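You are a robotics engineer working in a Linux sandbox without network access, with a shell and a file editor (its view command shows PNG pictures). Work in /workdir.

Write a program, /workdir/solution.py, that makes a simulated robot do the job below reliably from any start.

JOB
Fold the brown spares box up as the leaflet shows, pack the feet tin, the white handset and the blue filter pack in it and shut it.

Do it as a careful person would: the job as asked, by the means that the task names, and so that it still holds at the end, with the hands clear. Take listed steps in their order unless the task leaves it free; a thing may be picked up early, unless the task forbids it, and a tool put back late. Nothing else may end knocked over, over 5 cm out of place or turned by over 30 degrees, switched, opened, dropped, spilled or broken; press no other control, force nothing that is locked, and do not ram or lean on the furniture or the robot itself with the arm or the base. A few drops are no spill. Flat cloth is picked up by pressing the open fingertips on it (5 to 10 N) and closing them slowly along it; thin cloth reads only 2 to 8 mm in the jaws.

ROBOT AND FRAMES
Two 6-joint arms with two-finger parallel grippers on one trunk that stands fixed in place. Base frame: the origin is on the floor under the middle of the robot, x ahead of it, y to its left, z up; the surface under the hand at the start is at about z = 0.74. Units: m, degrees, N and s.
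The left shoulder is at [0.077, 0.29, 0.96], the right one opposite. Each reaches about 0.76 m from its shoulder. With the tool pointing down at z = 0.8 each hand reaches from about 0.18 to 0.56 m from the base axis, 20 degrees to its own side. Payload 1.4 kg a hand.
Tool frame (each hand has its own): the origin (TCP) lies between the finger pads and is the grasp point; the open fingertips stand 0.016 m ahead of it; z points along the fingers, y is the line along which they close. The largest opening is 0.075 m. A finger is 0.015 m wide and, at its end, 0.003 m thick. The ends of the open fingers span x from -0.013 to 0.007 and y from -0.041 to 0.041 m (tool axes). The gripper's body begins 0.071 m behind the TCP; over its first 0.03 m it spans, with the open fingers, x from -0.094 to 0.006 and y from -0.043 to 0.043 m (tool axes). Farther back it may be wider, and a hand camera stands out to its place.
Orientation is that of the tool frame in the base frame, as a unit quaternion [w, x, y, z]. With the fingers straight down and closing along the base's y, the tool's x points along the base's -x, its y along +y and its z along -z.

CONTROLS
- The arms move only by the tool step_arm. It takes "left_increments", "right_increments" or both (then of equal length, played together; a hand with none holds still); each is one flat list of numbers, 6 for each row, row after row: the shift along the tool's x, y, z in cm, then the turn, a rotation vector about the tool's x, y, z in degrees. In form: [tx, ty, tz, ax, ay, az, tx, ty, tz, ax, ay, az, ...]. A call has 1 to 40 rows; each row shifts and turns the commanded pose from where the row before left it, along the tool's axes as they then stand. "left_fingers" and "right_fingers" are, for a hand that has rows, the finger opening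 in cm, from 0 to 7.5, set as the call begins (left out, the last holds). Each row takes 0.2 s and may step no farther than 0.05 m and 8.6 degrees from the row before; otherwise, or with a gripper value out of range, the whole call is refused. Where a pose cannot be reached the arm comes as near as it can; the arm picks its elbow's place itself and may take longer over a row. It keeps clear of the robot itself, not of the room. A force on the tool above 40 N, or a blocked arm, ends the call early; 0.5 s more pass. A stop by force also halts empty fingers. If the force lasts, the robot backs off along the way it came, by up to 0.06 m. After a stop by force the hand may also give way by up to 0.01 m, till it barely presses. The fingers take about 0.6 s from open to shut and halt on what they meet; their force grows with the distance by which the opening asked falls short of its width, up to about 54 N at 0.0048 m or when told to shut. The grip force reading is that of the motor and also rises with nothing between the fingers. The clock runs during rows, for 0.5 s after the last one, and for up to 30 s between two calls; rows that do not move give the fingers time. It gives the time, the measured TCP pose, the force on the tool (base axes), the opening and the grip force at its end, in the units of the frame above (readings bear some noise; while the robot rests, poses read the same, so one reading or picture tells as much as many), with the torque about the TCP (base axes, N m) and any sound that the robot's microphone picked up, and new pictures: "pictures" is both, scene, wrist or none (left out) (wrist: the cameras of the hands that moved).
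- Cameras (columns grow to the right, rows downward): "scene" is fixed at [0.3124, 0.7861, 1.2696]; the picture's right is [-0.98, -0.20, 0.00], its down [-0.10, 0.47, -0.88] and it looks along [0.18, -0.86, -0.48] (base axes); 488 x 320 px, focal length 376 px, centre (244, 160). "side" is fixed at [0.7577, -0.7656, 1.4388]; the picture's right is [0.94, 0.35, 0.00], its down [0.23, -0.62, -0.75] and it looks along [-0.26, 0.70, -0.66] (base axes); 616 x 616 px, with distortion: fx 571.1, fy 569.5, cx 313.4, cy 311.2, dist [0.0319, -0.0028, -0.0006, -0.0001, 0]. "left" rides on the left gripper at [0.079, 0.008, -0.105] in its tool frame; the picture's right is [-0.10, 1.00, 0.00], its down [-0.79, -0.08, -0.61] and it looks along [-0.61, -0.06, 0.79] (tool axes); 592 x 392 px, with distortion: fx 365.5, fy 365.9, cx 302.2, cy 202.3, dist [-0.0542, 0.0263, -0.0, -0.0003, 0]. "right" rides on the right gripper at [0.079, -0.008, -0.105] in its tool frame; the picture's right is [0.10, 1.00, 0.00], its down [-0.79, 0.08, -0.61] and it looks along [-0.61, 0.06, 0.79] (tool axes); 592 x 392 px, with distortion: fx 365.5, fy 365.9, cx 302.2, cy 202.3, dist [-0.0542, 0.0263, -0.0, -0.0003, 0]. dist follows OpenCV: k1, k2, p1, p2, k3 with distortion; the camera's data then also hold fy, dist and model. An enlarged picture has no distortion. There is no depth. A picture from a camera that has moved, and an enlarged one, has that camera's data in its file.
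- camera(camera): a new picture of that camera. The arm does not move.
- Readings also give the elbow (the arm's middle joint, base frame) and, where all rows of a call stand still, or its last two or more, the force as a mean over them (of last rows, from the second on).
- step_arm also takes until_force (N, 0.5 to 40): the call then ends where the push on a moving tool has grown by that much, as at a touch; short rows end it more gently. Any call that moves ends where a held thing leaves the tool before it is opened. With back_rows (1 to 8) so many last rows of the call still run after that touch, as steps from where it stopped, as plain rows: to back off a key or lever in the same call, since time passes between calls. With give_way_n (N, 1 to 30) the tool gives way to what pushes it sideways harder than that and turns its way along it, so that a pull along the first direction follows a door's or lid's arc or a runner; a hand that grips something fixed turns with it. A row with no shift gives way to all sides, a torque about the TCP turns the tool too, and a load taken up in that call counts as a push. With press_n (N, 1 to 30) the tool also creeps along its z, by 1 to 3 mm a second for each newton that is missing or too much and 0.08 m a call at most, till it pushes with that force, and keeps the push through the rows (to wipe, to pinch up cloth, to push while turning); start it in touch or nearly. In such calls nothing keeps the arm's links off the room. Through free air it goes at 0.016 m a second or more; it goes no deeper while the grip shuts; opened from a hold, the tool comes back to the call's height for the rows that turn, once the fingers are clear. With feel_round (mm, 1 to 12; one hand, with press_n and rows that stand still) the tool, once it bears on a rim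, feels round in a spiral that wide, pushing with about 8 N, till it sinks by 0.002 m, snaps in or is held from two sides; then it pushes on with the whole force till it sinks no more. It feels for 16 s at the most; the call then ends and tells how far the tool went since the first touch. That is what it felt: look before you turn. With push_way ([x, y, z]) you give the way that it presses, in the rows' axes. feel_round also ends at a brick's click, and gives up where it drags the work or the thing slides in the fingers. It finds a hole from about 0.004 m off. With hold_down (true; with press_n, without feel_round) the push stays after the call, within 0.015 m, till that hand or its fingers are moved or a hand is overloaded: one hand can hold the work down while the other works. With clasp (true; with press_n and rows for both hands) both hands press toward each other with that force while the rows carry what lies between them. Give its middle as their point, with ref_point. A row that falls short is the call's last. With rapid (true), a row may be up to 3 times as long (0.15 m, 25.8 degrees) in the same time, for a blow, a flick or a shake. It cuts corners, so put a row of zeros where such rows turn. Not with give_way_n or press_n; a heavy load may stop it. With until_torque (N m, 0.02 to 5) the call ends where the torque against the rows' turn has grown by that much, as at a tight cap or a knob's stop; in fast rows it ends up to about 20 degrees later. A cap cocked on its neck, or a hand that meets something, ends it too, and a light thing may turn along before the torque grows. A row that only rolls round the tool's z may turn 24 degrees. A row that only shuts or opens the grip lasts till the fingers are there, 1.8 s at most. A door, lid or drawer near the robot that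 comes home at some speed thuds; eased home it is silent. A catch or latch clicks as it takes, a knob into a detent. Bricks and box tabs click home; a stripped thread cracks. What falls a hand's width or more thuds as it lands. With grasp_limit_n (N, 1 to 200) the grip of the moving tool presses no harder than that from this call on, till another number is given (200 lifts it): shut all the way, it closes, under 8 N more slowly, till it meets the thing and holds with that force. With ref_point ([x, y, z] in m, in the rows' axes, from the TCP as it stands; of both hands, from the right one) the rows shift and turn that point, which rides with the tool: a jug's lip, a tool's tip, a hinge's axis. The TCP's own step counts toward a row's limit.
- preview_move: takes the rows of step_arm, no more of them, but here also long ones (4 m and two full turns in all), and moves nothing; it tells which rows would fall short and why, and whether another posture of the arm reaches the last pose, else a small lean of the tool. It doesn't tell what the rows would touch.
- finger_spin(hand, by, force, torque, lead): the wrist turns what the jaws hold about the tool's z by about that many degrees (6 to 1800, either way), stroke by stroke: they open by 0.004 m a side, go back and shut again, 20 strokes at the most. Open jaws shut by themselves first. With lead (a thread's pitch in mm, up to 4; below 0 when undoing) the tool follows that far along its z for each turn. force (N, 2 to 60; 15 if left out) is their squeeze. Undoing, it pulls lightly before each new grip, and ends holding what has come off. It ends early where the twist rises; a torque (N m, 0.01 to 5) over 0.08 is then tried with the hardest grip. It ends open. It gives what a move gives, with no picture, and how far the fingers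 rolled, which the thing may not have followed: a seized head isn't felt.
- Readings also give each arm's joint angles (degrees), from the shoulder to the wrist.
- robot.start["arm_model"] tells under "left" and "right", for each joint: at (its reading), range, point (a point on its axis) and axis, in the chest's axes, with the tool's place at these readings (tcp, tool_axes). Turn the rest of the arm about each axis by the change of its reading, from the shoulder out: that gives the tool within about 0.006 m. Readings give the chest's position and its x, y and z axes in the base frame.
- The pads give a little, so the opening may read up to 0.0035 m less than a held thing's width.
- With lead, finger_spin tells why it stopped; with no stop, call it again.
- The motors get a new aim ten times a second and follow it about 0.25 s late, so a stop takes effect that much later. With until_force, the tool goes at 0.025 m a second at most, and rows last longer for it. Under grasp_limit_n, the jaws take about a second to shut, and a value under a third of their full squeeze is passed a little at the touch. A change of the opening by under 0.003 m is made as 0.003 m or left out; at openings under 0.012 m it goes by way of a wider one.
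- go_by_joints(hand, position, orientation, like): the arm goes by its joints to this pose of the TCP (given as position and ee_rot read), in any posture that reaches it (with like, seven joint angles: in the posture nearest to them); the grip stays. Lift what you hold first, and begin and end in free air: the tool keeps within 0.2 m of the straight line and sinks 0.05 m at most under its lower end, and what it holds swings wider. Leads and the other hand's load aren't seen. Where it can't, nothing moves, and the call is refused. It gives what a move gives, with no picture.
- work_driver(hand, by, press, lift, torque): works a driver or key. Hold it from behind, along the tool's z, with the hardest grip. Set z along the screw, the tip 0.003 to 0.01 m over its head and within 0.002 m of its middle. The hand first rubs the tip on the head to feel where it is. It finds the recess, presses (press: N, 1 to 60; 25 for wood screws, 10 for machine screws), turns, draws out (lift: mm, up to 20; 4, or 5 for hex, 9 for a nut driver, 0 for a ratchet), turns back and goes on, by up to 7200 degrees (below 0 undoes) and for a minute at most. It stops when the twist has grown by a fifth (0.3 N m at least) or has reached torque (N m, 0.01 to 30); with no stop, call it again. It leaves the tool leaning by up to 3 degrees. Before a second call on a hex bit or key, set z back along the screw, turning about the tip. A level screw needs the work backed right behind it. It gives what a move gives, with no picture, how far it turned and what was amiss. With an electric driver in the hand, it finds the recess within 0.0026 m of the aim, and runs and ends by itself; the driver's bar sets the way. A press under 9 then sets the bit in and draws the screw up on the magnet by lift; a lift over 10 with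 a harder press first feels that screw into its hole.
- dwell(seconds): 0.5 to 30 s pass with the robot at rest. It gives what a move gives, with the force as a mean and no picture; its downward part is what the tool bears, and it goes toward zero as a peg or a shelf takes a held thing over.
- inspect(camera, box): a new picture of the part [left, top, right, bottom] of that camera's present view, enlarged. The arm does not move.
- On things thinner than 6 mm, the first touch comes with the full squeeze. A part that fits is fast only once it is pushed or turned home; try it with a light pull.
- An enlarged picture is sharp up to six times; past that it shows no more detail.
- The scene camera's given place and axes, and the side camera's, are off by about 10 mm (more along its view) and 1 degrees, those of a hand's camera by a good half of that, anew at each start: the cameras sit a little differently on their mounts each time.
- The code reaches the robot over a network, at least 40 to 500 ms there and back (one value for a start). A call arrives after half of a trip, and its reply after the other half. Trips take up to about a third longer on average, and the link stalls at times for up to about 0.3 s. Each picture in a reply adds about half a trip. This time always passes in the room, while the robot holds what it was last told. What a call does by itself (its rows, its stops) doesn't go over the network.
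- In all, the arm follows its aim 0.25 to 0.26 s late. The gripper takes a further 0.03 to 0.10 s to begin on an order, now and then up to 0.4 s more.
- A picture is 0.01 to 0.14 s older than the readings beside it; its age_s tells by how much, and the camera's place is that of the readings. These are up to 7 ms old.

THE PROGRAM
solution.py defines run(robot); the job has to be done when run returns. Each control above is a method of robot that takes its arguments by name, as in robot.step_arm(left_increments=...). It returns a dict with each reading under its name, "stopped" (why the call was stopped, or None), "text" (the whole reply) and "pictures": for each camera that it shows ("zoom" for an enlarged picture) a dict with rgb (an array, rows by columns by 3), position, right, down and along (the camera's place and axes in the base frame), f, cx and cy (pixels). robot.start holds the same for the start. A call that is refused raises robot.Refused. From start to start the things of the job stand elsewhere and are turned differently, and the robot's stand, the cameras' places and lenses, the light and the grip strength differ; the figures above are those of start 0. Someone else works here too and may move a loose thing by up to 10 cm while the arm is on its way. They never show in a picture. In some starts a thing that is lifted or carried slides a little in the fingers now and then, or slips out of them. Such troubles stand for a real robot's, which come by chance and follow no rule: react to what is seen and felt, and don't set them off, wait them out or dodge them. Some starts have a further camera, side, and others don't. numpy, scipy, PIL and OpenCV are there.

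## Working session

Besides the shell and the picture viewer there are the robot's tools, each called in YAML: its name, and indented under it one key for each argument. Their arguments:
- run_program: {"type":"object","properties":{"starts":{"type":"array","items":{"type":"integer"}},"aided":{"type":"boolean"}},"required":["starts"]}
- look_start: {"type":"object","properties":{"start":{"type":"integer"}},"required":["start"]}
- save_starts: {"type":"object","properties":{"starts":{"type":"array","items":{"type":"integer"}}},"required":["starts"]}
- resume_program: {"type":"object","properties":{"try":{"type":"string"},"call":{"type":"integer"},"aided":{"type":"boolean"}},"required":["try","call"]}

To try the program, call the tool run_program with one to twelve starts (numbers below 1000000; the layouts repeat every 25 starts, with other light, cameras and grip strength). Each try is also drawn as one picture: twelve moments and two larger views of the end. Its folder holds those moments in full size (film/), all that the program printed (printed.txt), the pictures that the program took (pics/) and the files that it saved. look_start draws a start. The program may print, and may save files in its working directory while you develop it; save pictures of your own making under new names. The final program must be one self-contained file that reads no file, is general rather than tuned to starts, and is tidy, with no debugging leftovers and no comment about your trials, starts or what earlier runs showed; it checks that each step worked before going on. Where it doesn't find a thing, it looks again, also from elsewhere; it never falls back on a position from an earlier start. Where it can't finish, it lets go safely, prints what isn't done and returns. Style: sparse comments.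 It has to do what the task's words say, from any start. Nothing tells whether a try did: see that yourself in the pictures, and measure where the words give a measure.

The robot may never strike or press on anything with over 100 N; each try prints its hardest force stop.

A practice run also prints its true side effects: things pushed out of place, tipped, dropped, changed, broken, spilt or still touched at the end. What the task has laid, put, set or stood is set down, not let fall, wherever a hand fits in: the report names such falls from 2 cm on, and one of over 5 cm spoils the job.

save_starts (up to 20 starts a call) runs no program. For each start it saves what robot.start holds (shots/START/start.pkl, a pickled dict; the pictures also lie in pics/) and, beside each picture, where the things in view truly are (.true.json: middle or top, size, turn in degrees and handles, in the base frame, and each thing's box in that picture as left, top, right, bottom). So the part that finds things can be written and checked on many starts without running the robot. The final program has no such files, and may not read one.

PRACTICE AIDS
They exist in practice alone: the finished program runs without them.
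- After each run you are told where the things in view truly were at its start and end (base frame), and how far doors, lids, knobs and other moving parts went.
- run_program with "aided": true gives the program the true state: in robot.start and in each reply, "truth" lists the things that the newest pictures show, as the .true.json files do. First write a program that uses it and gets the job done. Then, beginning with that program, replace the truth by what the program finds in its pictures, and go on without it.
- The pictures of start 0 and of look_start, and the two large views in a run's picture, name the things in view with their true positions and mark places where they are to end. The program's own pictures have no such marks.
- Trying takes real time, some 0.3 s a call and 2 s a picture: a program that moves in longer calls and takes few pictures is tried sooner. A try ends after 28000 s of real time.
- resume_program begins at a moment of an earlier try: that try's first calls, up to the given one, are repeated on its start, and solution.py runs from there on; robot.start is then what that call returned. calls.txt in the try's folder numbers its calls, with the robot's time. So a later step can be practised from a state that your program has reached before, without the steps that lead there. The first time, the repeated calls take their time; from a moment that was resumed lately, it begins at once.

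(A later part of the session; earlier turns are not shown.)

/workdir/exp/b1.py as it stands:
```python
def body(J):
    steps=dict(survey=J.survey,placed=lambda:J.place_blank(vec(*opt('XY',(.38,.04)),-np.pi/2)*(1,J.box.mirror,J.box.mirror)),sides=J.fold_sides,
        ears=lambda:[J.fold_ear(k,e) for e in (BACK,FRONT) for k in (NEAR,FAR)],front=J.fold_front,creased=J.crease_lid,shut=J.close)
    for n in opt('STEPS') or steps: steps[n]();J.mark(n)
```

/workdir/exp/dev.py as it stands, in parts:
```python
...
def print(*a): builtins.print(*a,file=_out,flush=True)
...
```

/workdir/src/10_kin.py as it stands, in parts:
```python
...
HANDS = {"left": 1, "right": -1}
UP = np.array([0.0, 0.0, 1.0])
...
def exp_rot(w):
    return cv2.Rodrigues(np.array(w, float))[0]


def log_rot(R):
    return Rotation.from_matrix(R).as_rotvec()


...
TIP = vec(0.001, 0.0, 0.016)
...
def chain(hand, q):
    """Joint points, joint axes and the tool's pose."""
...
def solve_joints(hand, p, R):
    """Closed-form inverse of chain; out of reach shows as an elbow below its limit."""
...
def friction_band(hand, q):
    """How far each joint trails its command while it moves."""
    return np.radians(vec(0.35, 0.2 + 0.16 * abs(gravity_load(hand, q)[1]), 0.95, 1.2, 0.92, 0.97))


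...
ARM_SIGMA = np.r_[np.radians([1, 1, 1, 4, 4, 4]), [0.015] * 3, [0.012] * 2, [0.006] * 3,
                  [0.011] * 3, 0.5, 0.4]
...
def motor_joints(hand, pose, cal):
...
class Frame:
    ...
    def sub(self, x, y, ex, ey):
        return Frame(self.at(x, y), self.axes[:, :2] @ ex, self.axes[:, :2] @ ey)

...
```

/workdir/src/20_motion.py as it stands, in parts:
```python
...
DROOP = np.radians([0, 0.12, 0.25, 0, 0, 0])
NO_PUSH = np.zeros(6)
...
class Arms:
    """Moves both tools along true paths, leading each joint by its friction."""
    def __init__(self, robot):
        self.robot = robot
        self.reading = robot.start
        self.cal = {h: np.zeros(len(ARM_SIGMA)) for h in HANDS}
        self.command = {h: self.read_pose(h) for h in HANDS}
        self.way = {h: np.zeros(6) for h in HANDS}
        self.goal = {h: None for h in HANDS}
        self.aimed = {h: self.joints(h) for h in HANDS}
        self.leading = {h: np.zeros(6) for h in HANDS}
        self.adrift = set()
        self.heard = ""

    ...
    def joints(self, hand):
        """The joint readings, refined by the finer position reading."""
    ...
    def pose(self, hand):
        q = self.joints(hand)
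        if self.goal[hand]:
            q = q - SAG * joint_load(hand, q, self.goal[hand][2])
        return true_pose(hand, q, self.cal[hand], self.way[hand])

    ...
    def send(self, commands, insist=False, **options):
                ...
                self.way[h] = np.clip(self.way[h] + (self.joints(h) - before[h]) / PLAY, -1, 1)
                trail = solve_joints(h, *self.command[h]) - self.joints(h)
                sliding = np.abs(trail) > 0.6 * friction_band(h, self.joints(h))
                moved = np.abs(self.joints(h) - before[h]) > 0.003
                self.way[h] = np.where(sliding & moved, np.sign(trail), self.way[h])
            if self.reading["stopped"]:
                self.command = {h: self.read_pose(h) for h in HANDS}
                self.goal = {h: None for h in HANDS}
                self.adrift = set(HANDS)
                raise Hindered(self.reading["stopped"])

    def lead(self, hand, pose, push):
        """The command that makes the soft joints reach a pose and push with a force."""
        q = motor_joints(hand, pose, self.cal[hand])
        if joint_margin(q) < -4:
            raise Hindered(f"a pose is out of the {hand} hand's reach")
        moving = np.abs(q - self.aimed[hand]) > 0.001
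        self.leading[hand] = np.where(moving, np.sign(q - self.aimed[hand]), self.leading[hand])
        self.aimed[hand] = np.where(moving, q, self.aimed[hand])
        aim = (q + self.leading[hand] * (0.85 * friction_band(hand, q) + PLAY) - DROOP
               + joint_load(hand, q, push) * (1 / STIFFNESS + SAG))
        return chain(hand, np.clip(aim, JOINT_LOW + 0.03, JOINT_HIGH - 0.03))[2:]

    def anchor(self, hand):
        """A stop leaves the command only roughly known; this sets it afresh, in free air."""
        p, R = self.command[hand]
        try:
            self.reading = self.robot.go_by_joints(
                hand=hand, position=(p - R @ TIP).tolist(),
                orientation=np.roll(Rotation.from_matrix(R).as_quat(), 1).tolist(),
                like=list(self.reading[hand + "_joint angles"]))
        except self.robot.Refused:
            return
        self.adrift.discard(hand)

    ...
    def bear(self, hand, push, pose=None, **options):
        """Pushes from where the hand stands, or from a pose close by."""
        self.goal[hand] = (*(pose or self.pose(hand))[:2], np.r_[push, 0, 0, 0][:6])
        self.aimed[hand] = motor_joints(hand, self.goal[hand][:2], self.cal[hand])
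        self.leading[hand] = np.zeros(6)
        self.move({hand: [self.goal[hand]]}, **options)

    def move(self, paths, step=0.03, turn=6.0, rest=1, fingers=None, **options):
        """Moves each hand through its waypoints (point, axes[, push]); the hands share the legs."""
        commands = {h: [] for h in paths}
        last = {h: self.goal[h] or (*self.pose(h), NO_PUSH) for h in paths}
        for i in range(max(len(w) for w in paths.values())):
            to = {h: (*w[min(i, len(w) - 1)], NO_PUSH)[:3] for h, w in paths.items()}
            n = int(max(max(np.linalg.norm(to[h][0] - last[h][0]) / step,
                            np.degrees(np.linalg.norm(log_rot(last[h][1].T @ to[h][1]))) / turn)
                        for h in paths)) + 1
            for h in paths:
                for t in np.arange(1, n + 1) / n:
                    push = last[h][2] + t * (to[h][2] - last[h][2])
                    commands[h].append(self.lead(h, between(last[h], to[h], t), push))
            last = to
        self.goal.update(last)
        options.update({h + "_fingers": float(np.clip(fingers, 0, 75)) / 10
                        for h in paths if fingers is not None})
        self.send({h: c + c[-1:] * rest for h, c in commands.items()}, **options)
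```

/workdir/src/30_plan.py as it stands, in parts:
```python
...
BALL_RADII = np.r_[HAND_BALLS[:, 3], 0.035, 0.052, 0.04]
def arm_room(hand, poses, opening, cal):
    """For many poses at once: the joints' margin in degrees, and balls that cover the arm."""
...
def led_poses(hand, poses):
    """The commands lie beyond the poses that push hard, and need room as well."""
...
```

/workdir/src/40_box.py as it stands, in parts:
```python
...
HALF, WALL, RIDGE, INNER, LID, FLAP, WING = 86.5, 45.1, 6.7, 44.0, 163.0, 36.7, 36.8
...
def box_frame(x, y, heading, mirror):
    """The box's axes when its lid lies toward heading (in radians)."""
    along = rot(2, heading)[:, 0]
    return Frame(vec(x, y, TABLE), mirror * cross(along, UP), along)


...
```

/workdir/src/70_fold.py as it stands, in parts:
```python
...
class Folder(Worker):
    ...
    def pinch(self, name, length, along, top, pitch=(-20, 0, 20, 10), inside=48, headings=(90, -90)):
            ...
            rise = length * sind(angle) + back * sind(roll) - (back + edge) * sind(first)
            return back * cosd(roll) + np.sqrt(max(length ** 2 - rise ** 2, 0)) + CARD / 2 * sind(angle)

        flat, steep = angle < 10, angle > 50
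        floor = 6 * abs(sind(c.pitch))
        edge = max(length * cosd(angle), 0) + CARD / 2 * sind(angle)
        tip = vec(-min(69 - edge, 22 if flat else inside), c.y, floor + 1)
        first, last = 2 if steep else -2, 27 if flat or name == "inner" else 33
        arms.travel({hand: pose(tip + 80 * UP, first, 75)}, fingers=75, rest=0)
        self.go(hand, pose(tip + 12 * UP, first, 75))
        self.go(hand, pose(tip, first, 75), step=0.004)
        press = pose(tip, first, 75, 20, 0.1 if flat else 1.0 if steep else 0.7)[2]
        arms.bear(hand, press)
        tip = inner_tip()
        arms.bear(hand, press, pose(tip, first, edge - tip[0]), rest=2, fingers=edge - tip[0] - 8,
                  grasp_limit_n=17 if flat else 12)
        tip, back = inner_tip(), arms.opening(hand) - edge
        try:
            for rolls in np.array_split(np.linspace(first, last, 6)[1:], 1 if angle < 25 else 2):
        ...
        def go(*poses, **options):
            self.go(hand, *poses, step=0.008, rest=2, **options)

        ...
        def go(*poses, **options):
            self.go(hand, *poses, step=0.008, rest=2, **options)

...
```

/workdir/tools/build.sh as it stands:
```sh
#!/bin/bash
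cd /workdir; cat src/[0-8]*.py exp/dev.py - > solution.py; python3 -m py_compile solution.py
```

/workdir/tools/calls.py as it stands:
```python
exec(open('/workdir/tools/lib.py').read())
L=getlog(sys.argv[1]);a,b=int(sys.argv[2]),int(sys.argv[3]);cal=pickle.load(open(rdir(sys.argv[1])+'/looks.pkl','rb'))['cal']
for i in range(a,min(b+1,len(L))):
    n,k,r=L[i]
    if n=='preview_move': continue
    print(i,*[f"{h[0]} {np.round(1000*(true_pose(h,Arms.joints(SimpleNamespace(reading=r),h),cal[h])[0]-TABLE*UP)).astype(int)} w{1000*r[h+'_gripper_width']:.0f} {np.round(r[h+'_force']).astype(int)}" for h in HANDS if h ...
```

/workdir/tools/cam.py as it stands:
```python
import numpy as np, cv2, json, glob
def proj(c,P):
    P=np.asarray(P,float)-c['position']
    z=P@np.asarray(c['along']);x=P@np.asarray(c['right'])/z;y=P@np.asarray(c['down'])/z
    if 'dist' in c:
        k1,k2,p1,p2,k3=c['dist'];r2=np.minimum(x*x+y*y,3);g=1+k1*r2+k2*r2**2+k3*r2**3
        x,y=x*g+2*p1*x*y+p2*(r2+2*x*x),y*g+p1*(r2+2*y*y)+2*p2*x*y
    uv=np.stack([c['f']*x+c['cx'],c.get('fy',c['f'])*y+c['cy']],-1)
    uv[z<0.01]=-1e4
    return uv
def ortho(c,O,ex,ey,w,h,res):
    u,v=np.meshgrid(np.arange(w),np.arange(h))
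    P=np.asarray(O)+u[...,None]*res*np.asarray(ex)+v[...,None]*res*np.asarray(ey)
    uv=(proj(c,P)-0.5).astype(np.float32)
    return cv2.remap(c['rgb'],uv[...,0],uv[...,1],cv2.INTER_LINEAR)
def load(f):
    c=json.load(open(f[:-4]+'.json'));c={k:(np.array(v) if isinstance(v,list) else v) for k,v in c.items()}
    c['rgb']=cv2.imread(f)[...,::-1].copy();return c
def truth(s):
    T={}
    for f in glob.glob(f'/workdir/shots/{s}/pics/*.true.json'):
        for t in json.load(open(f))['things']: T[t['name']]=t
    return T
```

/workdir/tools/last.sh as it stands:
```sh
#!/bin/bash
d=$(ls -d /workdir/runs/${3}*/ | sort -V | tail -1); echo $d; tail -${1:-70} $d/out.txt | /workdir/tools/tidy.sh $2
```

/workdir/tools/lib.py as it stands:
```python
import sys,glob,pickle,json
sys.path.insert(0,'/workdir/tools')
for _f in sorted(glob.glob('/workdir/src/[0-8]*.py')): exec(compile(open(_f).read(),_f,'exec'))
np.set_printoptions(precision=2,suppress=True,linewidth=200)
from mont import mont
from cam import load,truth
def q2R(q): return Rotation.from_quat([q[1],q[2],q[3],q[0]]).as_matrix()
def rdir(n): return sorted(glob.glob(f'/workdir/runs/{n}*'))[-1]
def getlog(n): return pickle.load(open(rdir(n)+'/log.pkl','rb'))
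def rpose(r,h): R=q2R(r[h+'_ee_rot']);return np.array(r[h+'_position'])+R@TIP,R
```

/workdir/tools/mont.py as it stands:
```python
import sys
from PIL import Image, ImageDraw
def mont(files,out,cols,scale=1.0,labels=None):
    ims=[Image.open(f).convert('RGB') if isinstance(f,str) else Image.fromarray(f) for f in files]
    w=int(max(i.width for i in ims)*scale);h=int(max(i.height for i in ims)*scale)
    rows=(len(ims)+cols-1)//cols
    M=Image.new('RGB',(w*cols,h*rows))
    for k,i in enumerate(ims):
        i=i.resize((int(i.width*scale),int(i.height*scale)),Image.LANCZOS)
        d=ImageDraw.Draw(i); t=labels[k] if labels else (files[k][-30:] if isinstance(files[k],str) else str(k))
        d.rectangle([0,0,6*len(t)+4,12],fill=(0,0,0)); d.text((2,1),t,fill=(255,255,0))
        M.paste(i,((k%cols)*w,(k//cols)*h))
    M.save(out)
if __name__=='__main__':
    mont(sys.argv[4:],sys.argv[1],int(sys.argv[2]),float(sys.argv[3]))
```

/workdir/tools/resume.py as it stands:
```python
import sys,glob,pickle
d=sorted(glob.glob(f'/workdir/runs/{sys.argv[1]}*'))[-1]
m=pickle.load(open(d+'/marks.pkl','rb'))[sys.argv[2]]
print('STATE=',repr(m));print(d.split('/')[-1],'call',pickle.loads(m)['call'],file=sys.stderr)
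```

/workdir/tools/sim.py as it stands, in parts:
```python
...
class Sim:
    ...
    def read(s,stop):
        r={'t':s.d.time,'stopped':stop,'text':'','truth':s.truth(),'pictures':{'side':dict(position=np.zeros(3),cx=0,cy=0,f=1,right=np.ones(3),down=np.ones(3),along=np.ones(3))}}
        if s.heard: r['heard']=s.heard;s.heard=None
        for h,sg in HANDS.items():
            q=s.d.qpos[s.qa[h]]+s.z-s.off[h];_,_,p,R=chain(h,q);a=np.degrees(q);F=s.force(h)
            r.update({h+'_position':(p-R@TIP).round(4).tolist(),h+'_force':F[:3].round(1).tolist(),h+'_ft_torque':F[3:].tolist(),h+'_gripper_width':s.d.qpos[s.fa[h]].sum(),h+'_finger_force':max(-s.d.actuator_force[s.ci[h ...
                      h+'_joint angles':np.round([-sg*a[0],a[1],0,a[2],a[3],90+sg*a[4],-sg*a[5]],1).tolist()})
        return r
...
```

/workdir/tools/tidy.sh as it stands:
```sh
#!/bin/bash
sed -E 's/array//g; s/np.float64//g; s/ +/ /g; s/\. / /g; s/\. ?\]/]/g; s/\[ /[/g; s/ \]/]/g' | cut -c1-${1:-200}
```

```bash
cd /workdir && ls runs/047_start0/pics | grep png | tr '\n' ' ' | cut -c1-600; python3 - <<'E'
exec(open('tools/lib.py').read())
d=rdir('047');F=sorted(glob.glob(d+'/pics/*.png'));mont(F[-2:],'view/a.png',2)
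E
python3 tools/calls.py 047 695 706 | tools/tidy.sh; python3 tools/calls.py 047 77 88 | tools/tidy.sh
```

```text
000_left.png 000_right.png 000_scene.png 000_side.png 002_left.png 002_right.png 004_left.png 004_right.png 007_left.png 007_right.png 010_left.png 010_right.png 012_left.png 012_right.png 015_left.png 015_right.png 017_left.png 017_right.png 020_left.png 020_right.png 022_left.png 022_right.png 025_left.png 025_right.png 027_left.png 027_right.png 030_left.png 030_right.png 032_left.png 032_right.png 050_left.png 050_right.png 065_left.png 065_right.png 080_left.png 080_right.png 094_left.png 094_right.png 119_left.png 119_right.png 144_left.png 144_right.png 175_left.png 175_right.png 199_le
696 r [299 -162 79] w75 [0 0 1] 
698 r [301 -160 12] w75 [0 0 1] 
700 r [302 -160 2] w75 [-1 -1 3] 
702 r [304 -164 0] w75 [-4 -1 21] 
704 r [307 -161 0] w64 [-4 -1 6] stopped in row 3 (right hand): the arm was blocked
705 l [308 301 189] w75 [0 1 -1] 
706 l [308 301 189] w75 [0 0 -1] 
78 l [282 50 80] w75 [-2 2 0] 
80 l [282 49 12] w75 [0 -1 2] 
82 l [284 47 1] w75 [1 0 1] 
84 l [283 47 -1] w75 [-1 -2 18] 
86 l [287 49 -1] w66 [-3 0 18] 
88 l [293 49 13] w58 [1 -2 25] 
```

View /workdir/view/a.png

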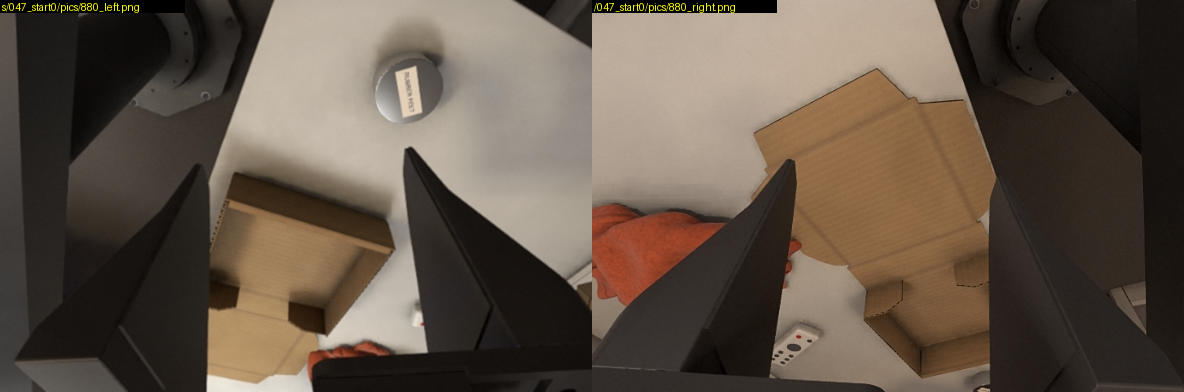

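```bash
cd /workdir; python3 - <<'E'
p='src/20_motion.py';s=open(p).read()
s=s.replace('''                            np.degrees(np.linalg.norm(log_rot(last[h][1].T @ to[h][1]))) / turn)
''','''                            np.degrees(np.linalg.norm(log_rot(last[h][1].T @ to[h][1]))) / turn,
                            (np.linalg.norm(to[h][2][:3]) - np.linalg.norm(last[h][2][:3])) / 2.5)
''')
s=s.replace('''        self.goal[hand] = (*(pose or self.pose(hand))[:2], np.r_[push, 0, 0, 0][:6])
''','''        pose = (pose or self.pose(hand))[:2]
        self.goal[hand] = (*pose, self.goal[hand][2] if self.goal[hand] else NO_PUSH)
''').replace("motor_joints(hand, self.goal[hand][:2], self.cal[hand])\n        self.leading","motor_joints(hand, pose, self.cal[hand])\n        self.leading").replace("self.move({hand: [self.goal[hand]]}, **options)","self.move({hand: [(*pose, np.r_[push, 0, 0, 0][:6])]}, **options)")
open(p,'w').write(s)
E
(python3 tools/resume.py 047 front; echo "TRUTH=1;XY=(.372,.06);STEPS=['placed','creased','shut'];TRACE=('shut_lid',)"; cat exp/b1.py) | tools/build.sh
```

```text
047_start0 call 672
```

resume_program:
  try: "047_start0"
  call: 672
  aided: true

```text
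start 0: the program ran to its end; ended at 1171 s after 261 calls; force stops 1, the hardest at 40 N; side effects: ft tee was pushed out of place; picture: runs/048_start0/film.png
truly, at the start (base frame, m): brown spares box middle [0.451, -0.047, 0.742], turned -158.0 degrees; feet tin middle [0.399, 0.304, 0.752], turned -49.0 degrees; brown spares box inside top [0.451, -0.048, 0.744], turned -158.0 degrees; white handset middle [0.643, 0.059, 0.748], turned 117.0 degrees; blue filter pack middle [0.663, -0.431, 0.75], turned -158.0 degrees; brown spares box right back ear middle [0.39, -0.188, 0.742], turned to -0.0 degrees (shut 90.0, open 0.0); brown spares box inner wall middle [0.391, 0.102, 0.742], turned to -0.0 degrees (shut 90.0, open 0.0); brown spares box right side middle [0.349, -0.088, 0.742], turned to 0.1 degrees (shut 90.0, open 0.0); brown spares box wall top middle [0.4, 0.079, 0.742], turned to -0.0 degrees (shut 90.0, open 0.0); brown spares box right front ear middle [0.308, 0.016, 0.742], turned to 0.0 degrees (shut 90.0, open 0.0); brown spares box front wall middle [0.41, 0.055, 0.742], turned to -0.0 degrees (shut 90.0, open 0.0); brown spares box right lid wing middle [0.44, -0.285, 0.742], turned to 0.0 degrees (shut 90.0, open 0.0); brown spares box back wall middle [0.492, -0.148, 0.742], turned to 0.0 degrees (shut 90.0, open 0.0); brown spares box left front ear middle [0.51, 0.098, 0.743], turned to -0.0 degrees (shut 90.0, open 0.0); brown spares box lid middle [0.531, -0.245, 0.742], turned to -0.0 degrees (shut 90.0, open 0.0); brown spares box left back ear middle [0.592, -0.107, 0.743], turned to -0.0 degrees (shut 90.0, open 0.0)
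truly, at the end (base frame, m): brown spares box middle [0.389, 0.056, 0.742], turned -171.0 degrees; feet tin middle [0.399, 0.3, 0.752], turned -48.0 degrees; brown spares box inside top [0.389, 0.054, 0.743], turned -171.0 degrees; white handset middle [0.643, 0.059, 0.748], turned 117.0 degrees; blue filter pack middle [0.663, -0.431, 0.75], turned -158.0 degrees; brown spares box right lid wing middle [0.339, -0.17, 0.759], turned to 84.2 degrees (shut 90.0, open 0.0); brown spares box wall top middle [0.376, 0.139, 0.787], turned to 88.8 degrees (shut 90.0, open 0.0); brown spares box lid flap middle [0.436, -0.253, 0.742], turned to 0.7 degrees (shut 90.0, open 0.0); brown spares box right front ear middle [0.319, 0.13, 0.764], turned to 89.6 degrees (shut 90.0, open 0.0); brown spares box front wall middle [0.376, 0.142, 0.764], turned to 89.3 degrees (shut 90.0, open 0.0); brown spares box inner wall middle [0.377, 0.135, 0.765], turned to 90.3 degrees (shut 90.0, open 0.0); brown spares box left front ear middle [0.434, 0.147, 0.764], turned to 89.6 degrees (shut 90.0, open 0.0); brown spares box lid middle [0.421, -0.155, 0.741], turned to 0.0 degrees (shut 90.0, open 0.0); folded orange t-shirt middle [0.433, -0.508, 0.771], turned -89.0 degrees; brown spares box right side middle [0.303, 0.043, 0.764], turned to 89.1 degrees (shut 90.0, open 0.0); folded orange t-shirt middle [0.431, -0.505, 0.75], turned -91.0 degrees
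truly, parts that move: brown spares box right back ear turns from 90 (shut) to 0 (open) degrees: -0 at the start, -23.9 to 172 on the way, 91.3 at the end; brown spares box inner wall turns from 90 (shut) to 0 (open) degrees: -0 at the start, -0.1 to 108.7 on the way, 90.3 at the end; brown spares box right side turns from 90 (shut) to 0 (open) degrees: 0.1 at the start, 0.1 to 147.3 on the way, 89.1 at the end; brown spares box wall top turns from 90 (shut) to 0 (open) degrees: -0 at the start, -0 to 93.4 on the way, 88.8 at the end; brown spares box right front ear turns from 90 (shut) to 0 (open) degrees: 0 at the start, -23.7 to 172 on the way, 89.6 at the end; brown spares box front wall turns from 90 (shut) to 0 (open) degrees: -0 at the start, -0 to 90.2 on the way, 89.3 at the end; brown spares box right lid wing turns from 90 (shut) to 0 (open) degrees: 0 at the start, 0 to 158.8 on the way, 84.2 at the end; brown spares box back wall turns from 90 (shut) to 0 (open) degrees: 0 at the start, -0.2 to 0.2 on the way, -0 at the end
```

```bash
cd /workdir && tools/last.sh 60 150 | grep -v "plan pinch"
```

```text
/workdir/runs/048_start0/
684 > at=373,62,-88.0 front=89 ridge=89 inner=90 flap=1 sN=89 eNf=90 eNb=91 sF=89 wF=2 eFf=90 eFb=88 
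== placed 684
706 > at=373,62,-87.9 wN=22 
728 > at=373,62,-88.0 wN=48 
 [66] STOP stopped in row 3 (right hand): the arm was blocked (hand on something outside); the comman
folding a wing of the lid: stopped in row 3 (right hand): the arm was blocked (hand on something outside); the commanded pose is now the measured one
746 > at=374,62,-87.8 
774 > wN=84 
796 > at=375,62,-87.5 
818 > at=378,61,-87.0 
840 > at=380,61,-86.1 
862 > at=383,60,-84.8 
887 > at=385,59,-84.0 
909 > at=388,58,-82.8 
933 > at=389,56,-81.3 wF=1 
Traceback (most recent call last):
 File "solution.py", line 1400, in run
 File "solution.py", line 1409, in body
 File "solution.py", line 1298, in crease_lid
 File "solution.py", line 935, in repeat
<run_path>.Failed: folding a wing of the lid

end 933 at=389,56,-81.3 front=89 ridge=89 inner=90 flap=1 sN=89 wN=84 eNf=90 eNb=91 sF=89 wF=1 eFf=90 eFb=88
```

```bash
cd /workdir; cat > tools/layouts.py <<'E'
exec(open('/workdir/tools/lib.py').read())
import cam,os
ims=[];S=eval(sys.argv[1]);res=float(sys.argv[2])
for s in S:
    f=f'shots/{s}/pics/';c=load(glob.glob(f+'*side.png')[0] if glob.glob(f+'*side.png') else glob.glob(f+'*scene.png')[0])
    im=cam.ortho(c,(.85,.55,.74),(0,-1,0),(-1,0,0),int(1.15/res),int(.72/res),res)
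    for x in (.2,.3,.4,.5,.6,.7):
        for y in np.arange(-.5,.55,.1): cv2.circle(im,(int((.55-y)/res),int((.85-x)/res)),1+(abs(y)<.01 and x==.4),(0,255,0),-1)
    ims.append(im)
mont(ims,'view/a.png',int(sys.argv[3]),labels=[str(s) for s in S])
E
python3 tools/layouts.py "range(25)" .003 5
```

```text
(no output)
```

View /workdir/view/a.png

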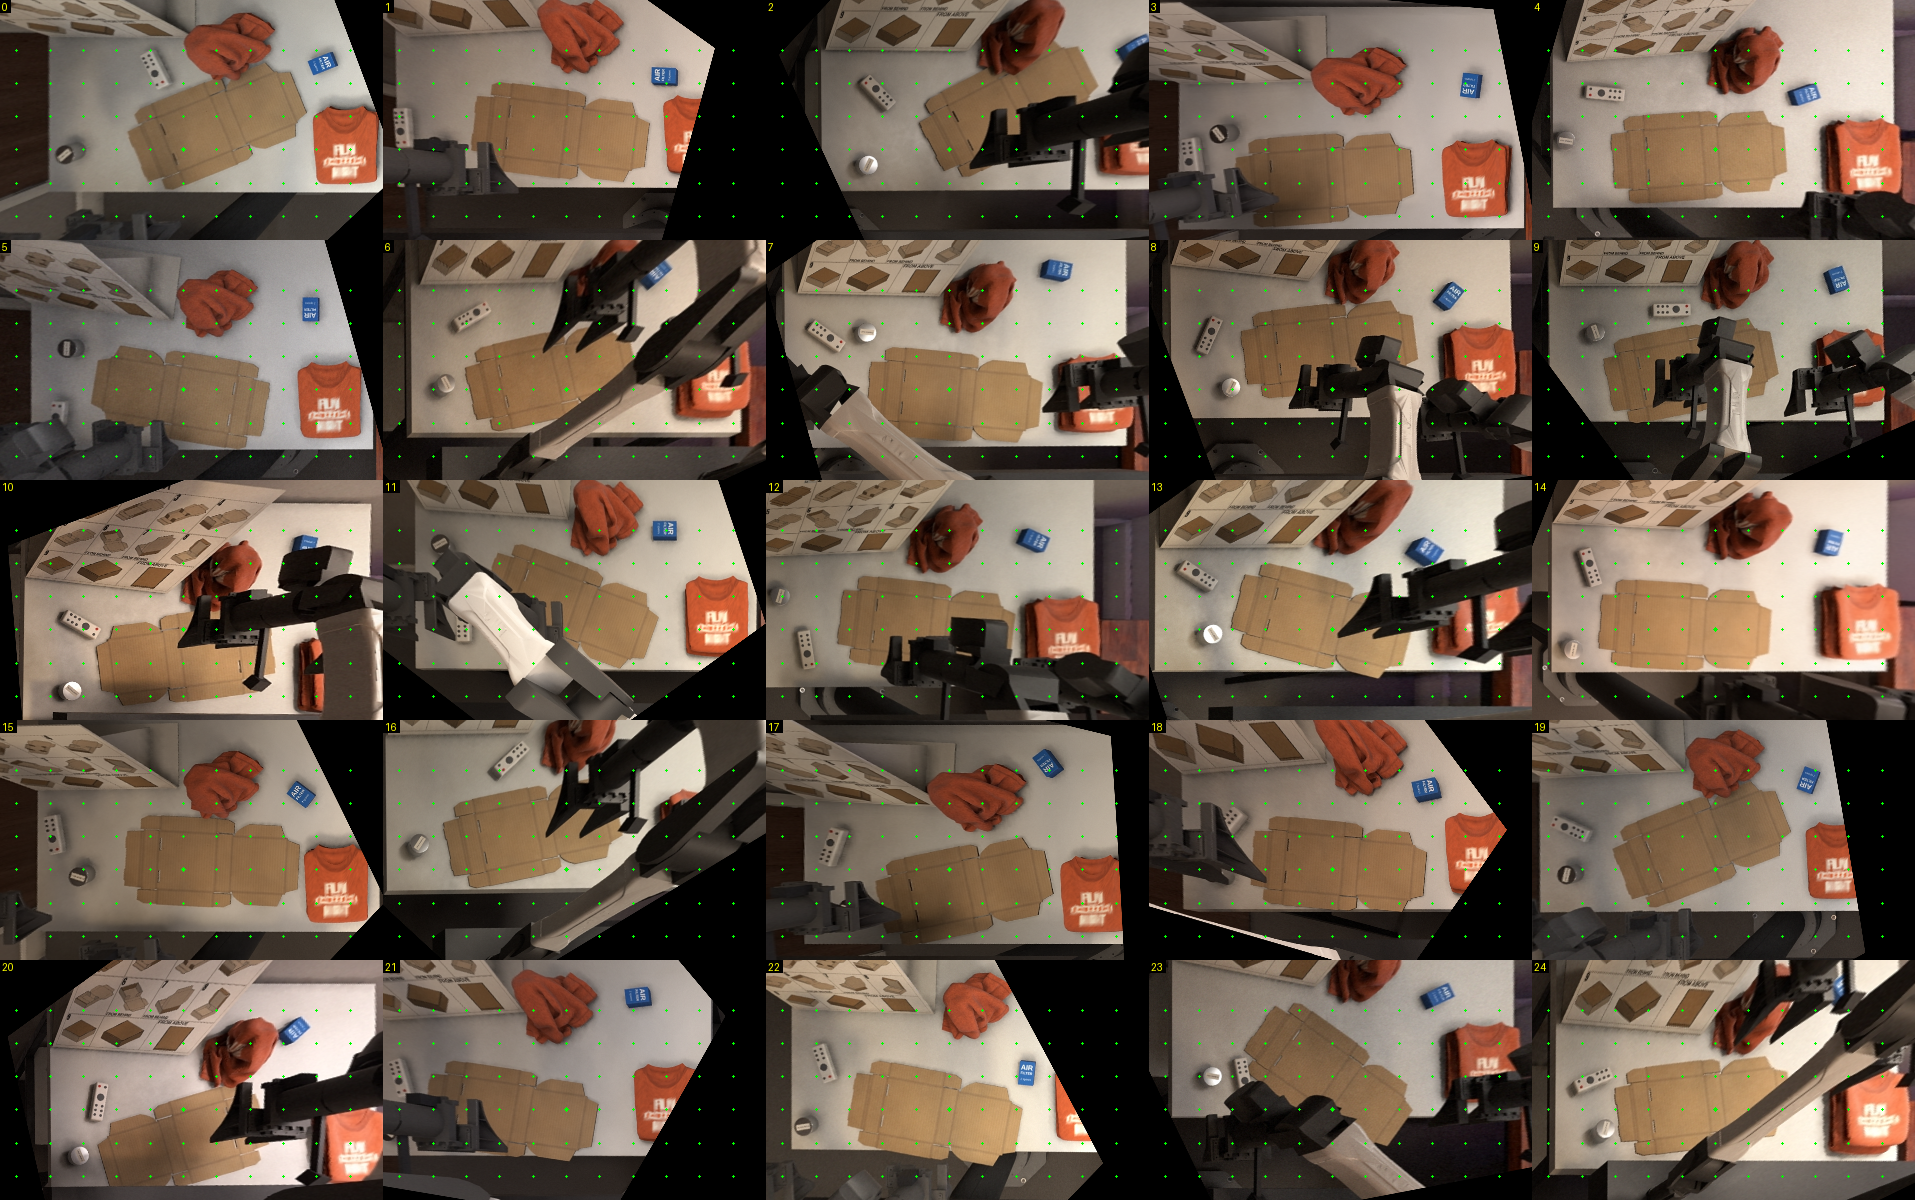

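```bash
cd /workdir && (echo "TRUTH=1;XY=(.385,.07);TRACE=('shut_lid',)"; cat exp/b1.py) | tools/build.sh
```

```text
(no output)
```

run_program:
  starts: [4]
  aided: true

```text
start 4: the program ran to its end; ended at 309 s after 320 calls; force stops 0; side effects: none; picture: runs/049_start4/film.png
truly, at the start (base frame, m): brown spares box middle [0.376, 0.128, 0.741], turned -176.0 degrees; feet tin middle [0.429, 0.456, 0.752], turned 81.0 degrees; brown spares box inside top [0.376, 0.126, 0.743], turned -176.0 degrees; white handset middle [0.567, 0.338, 0.748], turned -6.0 degrees; blue filter pack middle [0.561, -0.25, 0.75], turned -161.0 degrees; brown spares box right back ear middle [0.275, 0.012, 0.741], turned to 0.0 degrees (shut 90.0, open 0.0); brown spares box right lid wing middle [0.292, -0.094, 0.741], turned to 0.0 degrees (shut 90.0, open 0.0); brown spares box lid middle [0.39, -0.085, 0.741], turned to -0.0 degrees (shut 90.0, open 0.0); brown spares box back wall middle [0.383, 0.019, 0.741], turned to -0.0 degrees (shut 90.0, open 0.0); brown spares box right side middle [0.267, 0.121, 0.741], turned to 0.0 degrees (shut 90.0, open 0.0); brown spares box lid flap middle [0.397, -0.184, 0.741], turned to 0.0 degrees (shut 90.0, open 0.0); brown spares box left lid wing middle [0.49, -0.081, 0.741], turned to 0.0 degrees (shut 90.0, open 0.0); brown spares box left back ear middle [0.492, 0.027, 0.741], turned to 0.0 degrees (shut 90.0, open 0.0); brown spares box right front ear middle [0.26, 0.232, 0.741], turned to -0.0 degrees (shut 90.0, open 0.0); brown spares box left side middle [0.485, 0.135, 0.741], turned to 0.0 degrees (shut 90.0, open 0.0); brown spares box front wall middle [0.369, 0.237, 0.741], turned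 to -0.0 degrees (shut 90.0, open 0.0)
truly, at the end (base frame, m): brown spares box middle [0.371, 0.07, 0.742], turned 177.0 degrees; feet tin middle [0.429, 0.456, 0.752], turned 81.0 degrees; brown spares box inside top [0.371, 0.069, 0.743], turned 177.0 degrees; white handset middle [0.567, 0.338, 0.748], turned -6.0 degrees; blue filter pack middle [0.561, -0.25, 0.75], turned -161.0 degrees; brown spares box lid flap middle [0.356, -0.242, 0.742], turned to 0.0 degrees (shut 90.0, open 0.0); brown spares box right front ear middle [0.278, 0.186, 0.761], turned to -0.0 degrees (shut 90.0, open 0.0); folded orange t-shirt middle [0.383, -0.408, 0.771], turned -89.0 degrees; brown spares box inner wall middle [0.378, 0.231, 0.742], turned to -0.0 degrees (shut 90.0, open 0.0); brown spares box wall top middle [0.377, 0.205, 0.742], turned to -0.0 degrees (shut 90.0, open 0.0); folded orange t-shirt middle [0.381, -0.405, 0.75], turned -91.0 degrees; brown spares box right lid wing middle [0.261, -0.141, 0.742], turned to 0.0 degrees (shut 90.0, open 0.0); brown spares box lid middle [0.361, -0.143, 0.742], turned to -0.0 degrees (shut 90.0, open 0.0); brown spares box front wall middle [0.376, 0.179, 0.742], turned to 0.2 degrees (shut 90.0, open 0.0); brown spares box left lid wing middle [0.46, -0.15, 0.742], turned to 0.8 degrees (shut 90.0, open 0.0); brown spares box right side middle [0.273, 0.075, 0.761], turned to 59.1 degrees (shut 90.0, open 0.0)
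truly, parts that move: brown spares box right back ear turns from 90 (shut) to 0 (open) degrees: 0 at the start, 0 to 0.1 on the way, 0 at the end; brown spares box right lid wing turns from 90 (shut) to 0 (open) degrees: 0 at the start, 0 to 0 on the way, 0 at the end; brown spares box lid turns from 90 (shut) to 0 (open) degrees: -0 at the start, -0.2 to -0 on the way, -0 at the end; brown spares box back wall turns from 90 (shut) to 0 (open) degrees: -0 at the start, -0 to 2.7 on the way, 0 at the end; brown spares box right side turns from 90 (shut) to 0 (open) degrees: 0 at the start, 0 to 118 on the way, 59.1 at the end; brown spares box lid flap turns from 90 (shut) to 0 (open) degrees: 0 at the start, 0 to 0 on the way, 0 at the end; brown spares box left lid wing turns from 90 (shut) to 0 (open) degrees: 0 at the start, 0 to 0.8 on the way, 0.8 at the end; brown spares box left back ear turns from 90 (shut) to 0 (open) degrees: 0 at the start, 0 to 0.6 on the way, 0.6 at the end
```

```bash
cd /workdir && tools/last.sh 110 150 | grep -v "plan pinch"
```

```text
/workdir/runs/049_start4/
found 366,132,-85.6 agree 0.99 at=376,128,-86.0
tied 376,128,-86.0
== survey 26
38 > at=379,77,-88.4 
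== placed 38
60 > at=377,77,-88.4 sN=9 
82 > at=377,77,-88.3 sN=22 
104 > at=379,78,-88.0 sN=33 
132 > at=377,78,-88.0 sN=60 
154 > at=377,78,-88.1 sF=18 
176 > at=380,77,-89.3 sF=9 wF=1 
198 > at=378,77,-89.4 sF=24 
220 > at=378,76,-90.4 sN=59 sF=11 
242 > at=376,75,-90.2 sF=30 
270 > at=375,73,-91.2 sF=13 
292 > at=371,72,-91.2 sF=30 
320 > at=371,70,-92.7 sF=13 eFb=1 
Traceback (most recent call last):
 File "solution.py", line 1400, in run
 File "solution.py", line 1408, in body
 File "solution.py", line 1269, in fold_sides
 File "solution.py", line 935, in repeat
<run_path>.Failed: raising a side

end 320 at=371,70,-92.7 sN=59 sF=13 wF=1 eFb=1
```

```bash
cd /workdir && python3 tools/calls.py 049 133 174 | tools/tidy.sh; grep "plan pinch" runs/049*/out.txt | tail -3; python3 - <<'E'
exec(open('tools/lib.py').read())
d=pickle.load(open(rdir('049')+'/looks.pkl','rb'))
for h in HANDS: print((d['cal'][h]/ARM_SIGMA).round(1))
print([ (l['n'],'brown spares box left side' in l['fresh']) for l in d['looks']])
E
```

```text
134 l [477 79 75] w75 [-4 2 0] 
136 l [475 81 10] w75 [-1 0 1] 
138 l [477 80 1] w75 [0 1 2] 
140 l [475 81 -5] w75 [4 -3 20] 
142 l [473 80 -5] w69 [2 -3 20] 
144 l [462 80 9] w60 [3 -1 20] 
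146 l [472 81 8] w64 [-2 0 19] 
148 l [476 81 3] w70 [0 0 18] 
150 l [480 82 0] w75 [-2 1 9] 
152 l [484 80 97] w75 [0 -1 -2] 
154 l [299 310 191] w75 [1 0 0] r [301 -272 190] w75 [2 1 1] 
156 l [474 79 76] w75 [-4 2 0] 
158 l [471 81 12] w75 [0 0 2] 
160 l [473 80 4] w75 [0 0 3] 
162 l [472 81 -2] w75 [-1 -2 18] 
164 l [477 81 -3] w63 [2 -2 20] 
166 l [460 80 7] w48 [-1 -1 24] 
168 l [472 81 8] w57 [-4 0 20] 
170 l [478 82 3] w65 [-2 -1 17] 
172 l [485 82 0] w75 [-2 2 8] 
174 l [489 81 98] w75 [-1 1 0] 
  plan pinch left 90 y=0 pitch=0 room=-6
  plan pinch left 90 y=0 pitch=0 room=-6
  plan pinch left 90 y=0 pitch=0 room=-6
[-0.1 -0.3  0.2  1.   0.1  0.1  1.1 -0.  -0.3 -0.  -0.3 -0.6  0.4 -0.8  0.5  0.9 -0.1  0.3 -0.1]
[-0.5  0.5 -0.  -0.1  0.6  0.   0.1 -0.2 -0.  -0.2 -1.   0.5 -0.7 -0.9 -0.2 -0.8  0.2  0.5  0. ]
[(38, False), (60, False), (82, False), (104, False), (132, False), (154, False), (176, False), (198, False), (220, False), (242, False), (270, False), (292, False), (320, False)]
```

```bash
cd /workdir && cat > /tmp/t1.py <<'E'
exec(open('tools/lib.py').read())
d=pickle.load(open(rdir('049')+'/looks.pkl','rb'))
F=box_frame(.377,.078,-np.pi/2,1)
G=F.sub(-HALF,0,(-1,0),(0,1))
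for hand in HANDS:
  for H in (90,-90):
    poses=[G.pose(-back,0,z,H,roll,0,width/2,(0,0,-press)) for back,z,roll,width,press in ((22,70,0,75,0),(22,3,-2,75,20),(22,3,33,55,25),(48,3,33,15,25))]
    allp=poses+led_poses(hand,poses)
    m,b=arm_room(hand,allp,75,d['cal'][hand])
    pl=np.maximum(np.maximum(b-(0.162,0.47,0.88),(-1,-0.47,0.76)-b),0)
    print(hand,H,m.round(),(1000*(np.linalg.norm(pl,axis=2)-BALL_RADII)).min(1).round(),(np.linalg.norm(pl,axis=2)-BALL_RADII).argmin(1))
E
python3 /tmp/t1.py
```

```text
left 90 [19. 20. 29. 25. 21. 27. 23.] [219. 221. 140. 101. 202. 103.  64.] [ 3  3 10 10 11 10 10]
left -90 [ 4.  4.  0. -4.  4.  3. -1.] [219. 221. 133.  93. 196.  92.  54.] [ 2  2 10 10  2  2 10]
right 90 [-12. -10. -15. -19. -10. -12. -16.] [228. 208. 154. 115. 185. 115.  75.] [11 11 10 10 11 10 10]
right -90 [-54. -53.  18.  24.  31.  21.  26.] [234. 234. 144. 119.  72.  97.  77.] [ 2 11 11 10  2 11 11]
```

```bash
cd /workdir && cat > tools/fric.py <<'E'
exec(open('/workdir/tools/lib.py').read())
def series(run):
    L=getlog(run);J=lambda r,h:Arms.joints(SimpleNamespace(reading=r),h);out={h:[] for h in HANDS}
    cmd={h:chain(h,J(L[0][2],h))[2:] for h in HANDS};prev={h:J(L[0][2],h) for h in HANDS};dirn={h:np.zeros(6) for h in HANDS}
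    for i,(n,k,r) in enumerate(L[1:],1):
        if n=='go_by_joints': R=q2R(k['orientation']);cmd[k['hand']]=(np.array(k['position'])+R@TIP,R)
        if n!='step_arm': continue
        for h in HANDS:
            if h+'_increments' not in k: continue
            p,R=cmd[h];p=p-R@TIP;Q=[solve_joints(h,*cmd[h])]
            for row in np.reshape(k[h+'_increments'],(-1,6)):
                p,R=p+R@row[:3]/100,R@exp_rot(np.radians(row[3:]));Q.append(solve_joints(h,p+R@TIP,R))
            cmd[h]=(p+R@TIP,R);q=J(r,h)
            if not r['stopped']: out[h].append(dict(i=i,Q=np.array(Q),q=q,q0=prev[h],free=r[h+'_position'][2]>.79))
            prev[h]=q
        if r['stopped']: cmd={h:chain(h,J(r,h))[2:] for h in HANDS}
    return out
if __name__=='__main__':
  for run in sys.argv[1:]:
    for h,S in series(run).items():
        res=[]
        for j in range(6):
            A,b=[],[]
            for s in S:
                B=friction_band(h,s['q'])[j];x=s['q0'][j]
                for c in s['Q'][:,j]+DROOP[j]: x=np.clip(x,c-1.3*B,c+1.3*B)
                d=(s['Q'][-1,j]+DROOP[j]-x)/(1.3*B)
                if s['free'] and abs(d)>.99: A.append([np.sign(d)*B,1]);b.append(s['Q'][-1,j]-s['q'][j])
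            A,b=np.array(A),np.array(b);c=np.linalg.lstsq(A,b,rcond=None)[0];res.append('%.2f%+.2f(%.2f)'%(c[0],-np.degrees(c[1]),np.degrees((A@c-b).std())))
        print(run,h[0],len(A),*res)
E
python3 tools/fric.py 047 049 005
```

```text
047 l 96 1.23+0.18(0.25) 1.01-0.27(0.55) 1.19+0.58(0.60) 1.32-0.34(0.65) 0.95+0.07(0.49) 1.33+0.34(0.43)
047 r 79 0.76-0.07(0.18) 0.91+0.43(0.32) 0.81-0.05(0.60) 1.29-0.19(0.72) 0.94+0.17(0.56) 1.55-0.49(0.53)
049 l 38 0.50+0.06(0.17) 0.87-0.23(0.46) 1.35+0.87(0.79) 1.49-0.59(0.78) 1.00-0.03(0.16) 1.06+0.15(0.24)
049 r 17 1.00-0.11(0.15) 0.97+0.11(0.25) 1.13+0.41(0.27) 0.97-0.15(0.16) 0.95+0.04(0.13) 1.02-0.05(0.14)
005 l 25 1.08+0.18(0.11) 0.96+0.32(0.21) 1.02+0.07(0.35) 1.10+0.19(0.25) 1.10-0.15(0.13) 1.11-0.16(0.22)
005 r 24 1.11+0.09(0.14) 0.98+0.34(0.25) 1.09+0.09(0.30) 0.86+0.01(0.26) 1.21-0.10(0.11) 0.89+0.20(0.15)
```

```bash
cd /workdir; python3 - <<'E'
p='src/20_motion.py';s=open(p).read()
s=s.replace("self.adrift = set()\n","self.adrift = set(HANDS)\n").replace("A stop leaves the command only roughly known; this sets it afresh, in free air.","At the start and after a stop the command is only roughly known; this sets it afresh.")
open(p,'w').write(s)
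p='src/70_fold.py';s=open(p).read()
s=s.replace("pose(tip + 80 * UP, first, 75)}","pose(tip + (5, 0, 80), first, 75)}").replace("self.go(hand, pose(tip + 12 * UP, first, 75))\n","self.go(hand, pose(tip + (5, 0, 10), first, 75))\n")
open(p,'w').write(s)
E
(echo "TRUTH=1;XY=(.39,.06);TRACE=('shut_lid',)"; cat exp/b1.py) | tools/build.sh
```

```text
(no output)
```

run_program:
  starts: [4]
  aided: true

```text
start 4: the program ran to its end; ended at 157 s after 142 calls; force stops 0; side effects: none; picture: runs/050_start4/film.png
truly, at the start (base frame, m): brown spares box middle [0.376, 0.128, 0.741], turned -176.0 degrees; feet tin middle [0.429, 0.456, 0.752], turned 81.0 degrees; brown spares box inside top [0.376, 0.126, 0.743], turned -176.0 degrees; white handset middle [0.567, 0.338, 0.748], turned -6.0 degrees; blue filter pack middle [0.561, -0.25, 0.75], turned -161.0 degrees; brown spares box right back ear middle [0.275, 0.012, 0.741], turned to 0.0 degrees (shut 90.0, open 0.0); brown spares box right lid wing middle [0.292, -0.094, 0.741], turned to 0.0 degrees (shut 90.0, open 0.0); brown spares box lid middle [0.39, -0.085, 0.741], turned to -0.0 degrees (shut 90.0, open 0.0); brown spares box back wall middle [0.383, 0.019, 0.741], turned to -0.0 degrees (shut 90.0, open 0.0); brown spares box right side middle [0.267, 0.121, 0.741], turned to 0.0 degrees (shut 90.0, open 0.0); brown spares box lid flap middle [0.397, -0.184, 0.741], turned to 0.0 degrees (shut 90.0, open 0.0); brown spares box left lid wing middle [0.49, -0.081, 0.741], turned to 0.0 degrees (shut 90.0, open 0.0); brown spares box left back ear middle [0.492, 0.027, 0.741], turned to 0.0 degrees (shut 90.0, open 0.0); brown spares box right front ear middle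 [0.26, 0.232, 0.741], turned to -0.0 degrees (shut 90.0, open 0.0); brown spares box left side middle [0.485, 0.135, 0.741], turned to 0.0 degrees (shut 90.0, open 0.0); brown spares box front wall middle [0.369, 0.237, 0.741], turned to -0.0 degrees (shut 90.0, open 0.0)
truly, at the end (base frame, m): brown spares box middle [0.39, 0.061, 0.742], turned -179.0 degrees; feet tin middle [0.429, 0.456, 0.752], turned 81.0 degrees; brown spares box inside top [0.39, 0.06, 0.743], turned -179.0 degrees; white handset middle [0.567, 0.338, 0.748], turned -6.0 degrees; blue filter pack middle [0.561, -0.25, 0.75], turned -161.0 degrees; brown spares box right front ear middle [0.288, 0.172, 0.759], turned to 0.0 degrees (shut 90.0, open 0.0); brown spares box lid flap middle [0.393, -0.251, 0.742], turned to 0.0 degrees (shut 90.0, open 0.0); folded orange t-shirt middle [0.383, -0.408, 0.771], turned -89.0 degrees; brown spares box inner wall middle [0.388, 0.222, 0.742], turned to -0.0 degrees (shut 90.0, open 0.0); brown spares box wall top middle [0.388, 0.197, 0.742], turned to -0.0 degrees (shut 90.0, open 0.0); folded orange t-shirt middle [0.381, -0.405, 0.75], turned -91.0 degrees; brown spares box right lid wing middle [0.293, -0.156, 0.742], turned to 0.0 degrees (shut 90.0, open 0.0); brown spares box front wall middle [0.389, 0.171, 0.742], turned to 0.1 degrees (shut 90.0, open 0.0); brown spares box lid middle [0.392, -0.152, 0.741], turned to -0.0 degrees (shut 90.0, open 0.0); brown spares box right side middle [0.289, 0.06, 0.759], turned to 51.8 degrees (shut 90.0, open 0.0); brown spares box left front ear middle [0.498, 0.174, 0.742], turned to 0.1 degrees (shut 90.0, open 0.0)
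truly, parts that move: brown spares box right back ear turns from 90 (shut) to 0 (open) degrees: 0 at the start, 0 to 0 on the way, 0 at the end; brown spares box right lid wing turns from 90 (shut) to 0 (open) degrees: 0 at the start, 0 to 0 on the way, 0 at the end; brown spares box lid turns from 90 (shut) to 0 (open) degrees: -0 at the start, -0 to -0 on the way, -0 at the end; brown spares box back wall turns from 90 (shut) to 0 (open) degrees: -0 at the start, -0 to -0 on the way, -0 at the end; brown spares box right side turns from 90 (shut) to 0 (open) degrees: 0 at the start, 0 to 103.8 on the way, 51.8 at the end; brown spares box lid flap turns from 90 (shut) to 0 (open) degrees: 0 at the start, 0 to 0 on the way, 0 at the end; brown spares box left lid wing turns from 90 (shut) to 0 (open) degrees: 0 at the start, 0 to 0 on the way, 0 at the end; brown spares box left back ear turns from 90 (shut) to 0 (open) degrees: 0 at the start, 0 to 0 on the way, 0 at the end
```

```bash
cd /workdir && tools/last.sh 110 150 | grep -v "plan pinch"; python3 tools/fric.py 050
```

```text
/workdir/runs/050_start4/
found 366,132,-85.6 agree 0.99 at=376,128,-86.0
tied 376,128,-86.0
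== survey 28
40 > at=384,70,-88.3 
52 > at=388,61,-89.2 
== placed 52
74 > at=386,61,-89.2 sN=16 
96 > at=387,61,-89.0 sN=31 
 [112] STOP stopped in row 2 (left hand): the arm was blocked (hand on something outside); the command
126 > at=390,61,-89.5 sN=52 
raising a side: a pose is out of the left hand's reach
128 > 
raising a side: a pose is out of the left hand's reach
130 > 
raising a side: a pose is out of the left hand's reach
132 > 
raising a side: a pose is out of the left hand's reach
134 > 
raising a side: a pose is out of the left hand's reach
136 > 
raising a side: a pose is out of the left hand's reach
138 > 
raising a side: a pose is out of the left hand's reach
140 > 
raising a side: a pose is out of the left hand's reach
142 > 
Traceback (most recent call last):
 File "solution.py", line 1400, in run
 File "solution.py", line 1408, in body
 File "solution.py", line 1269, in fold_sides
 File "solution.py", line 935, in repeat
<run_path>.Failed: raising a side

end 142 at=390,61,-89.5 sN=52
050 l 23 0.60+0.03(0.16) 0.98+0.09(0.25) 1.12+0.42(0.35) 1.12-0.30(0.66) 1.10-0.04(0.23) 1.03+0.14(0.27)
050 r 18 0.97-0.05(0.16) 0.98+0.11(0.24) 1.11+0.28(0.20) 1.02-0.07(0.19) 1.00+0.03(0.15) 1.03-0.07(0.20)
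```

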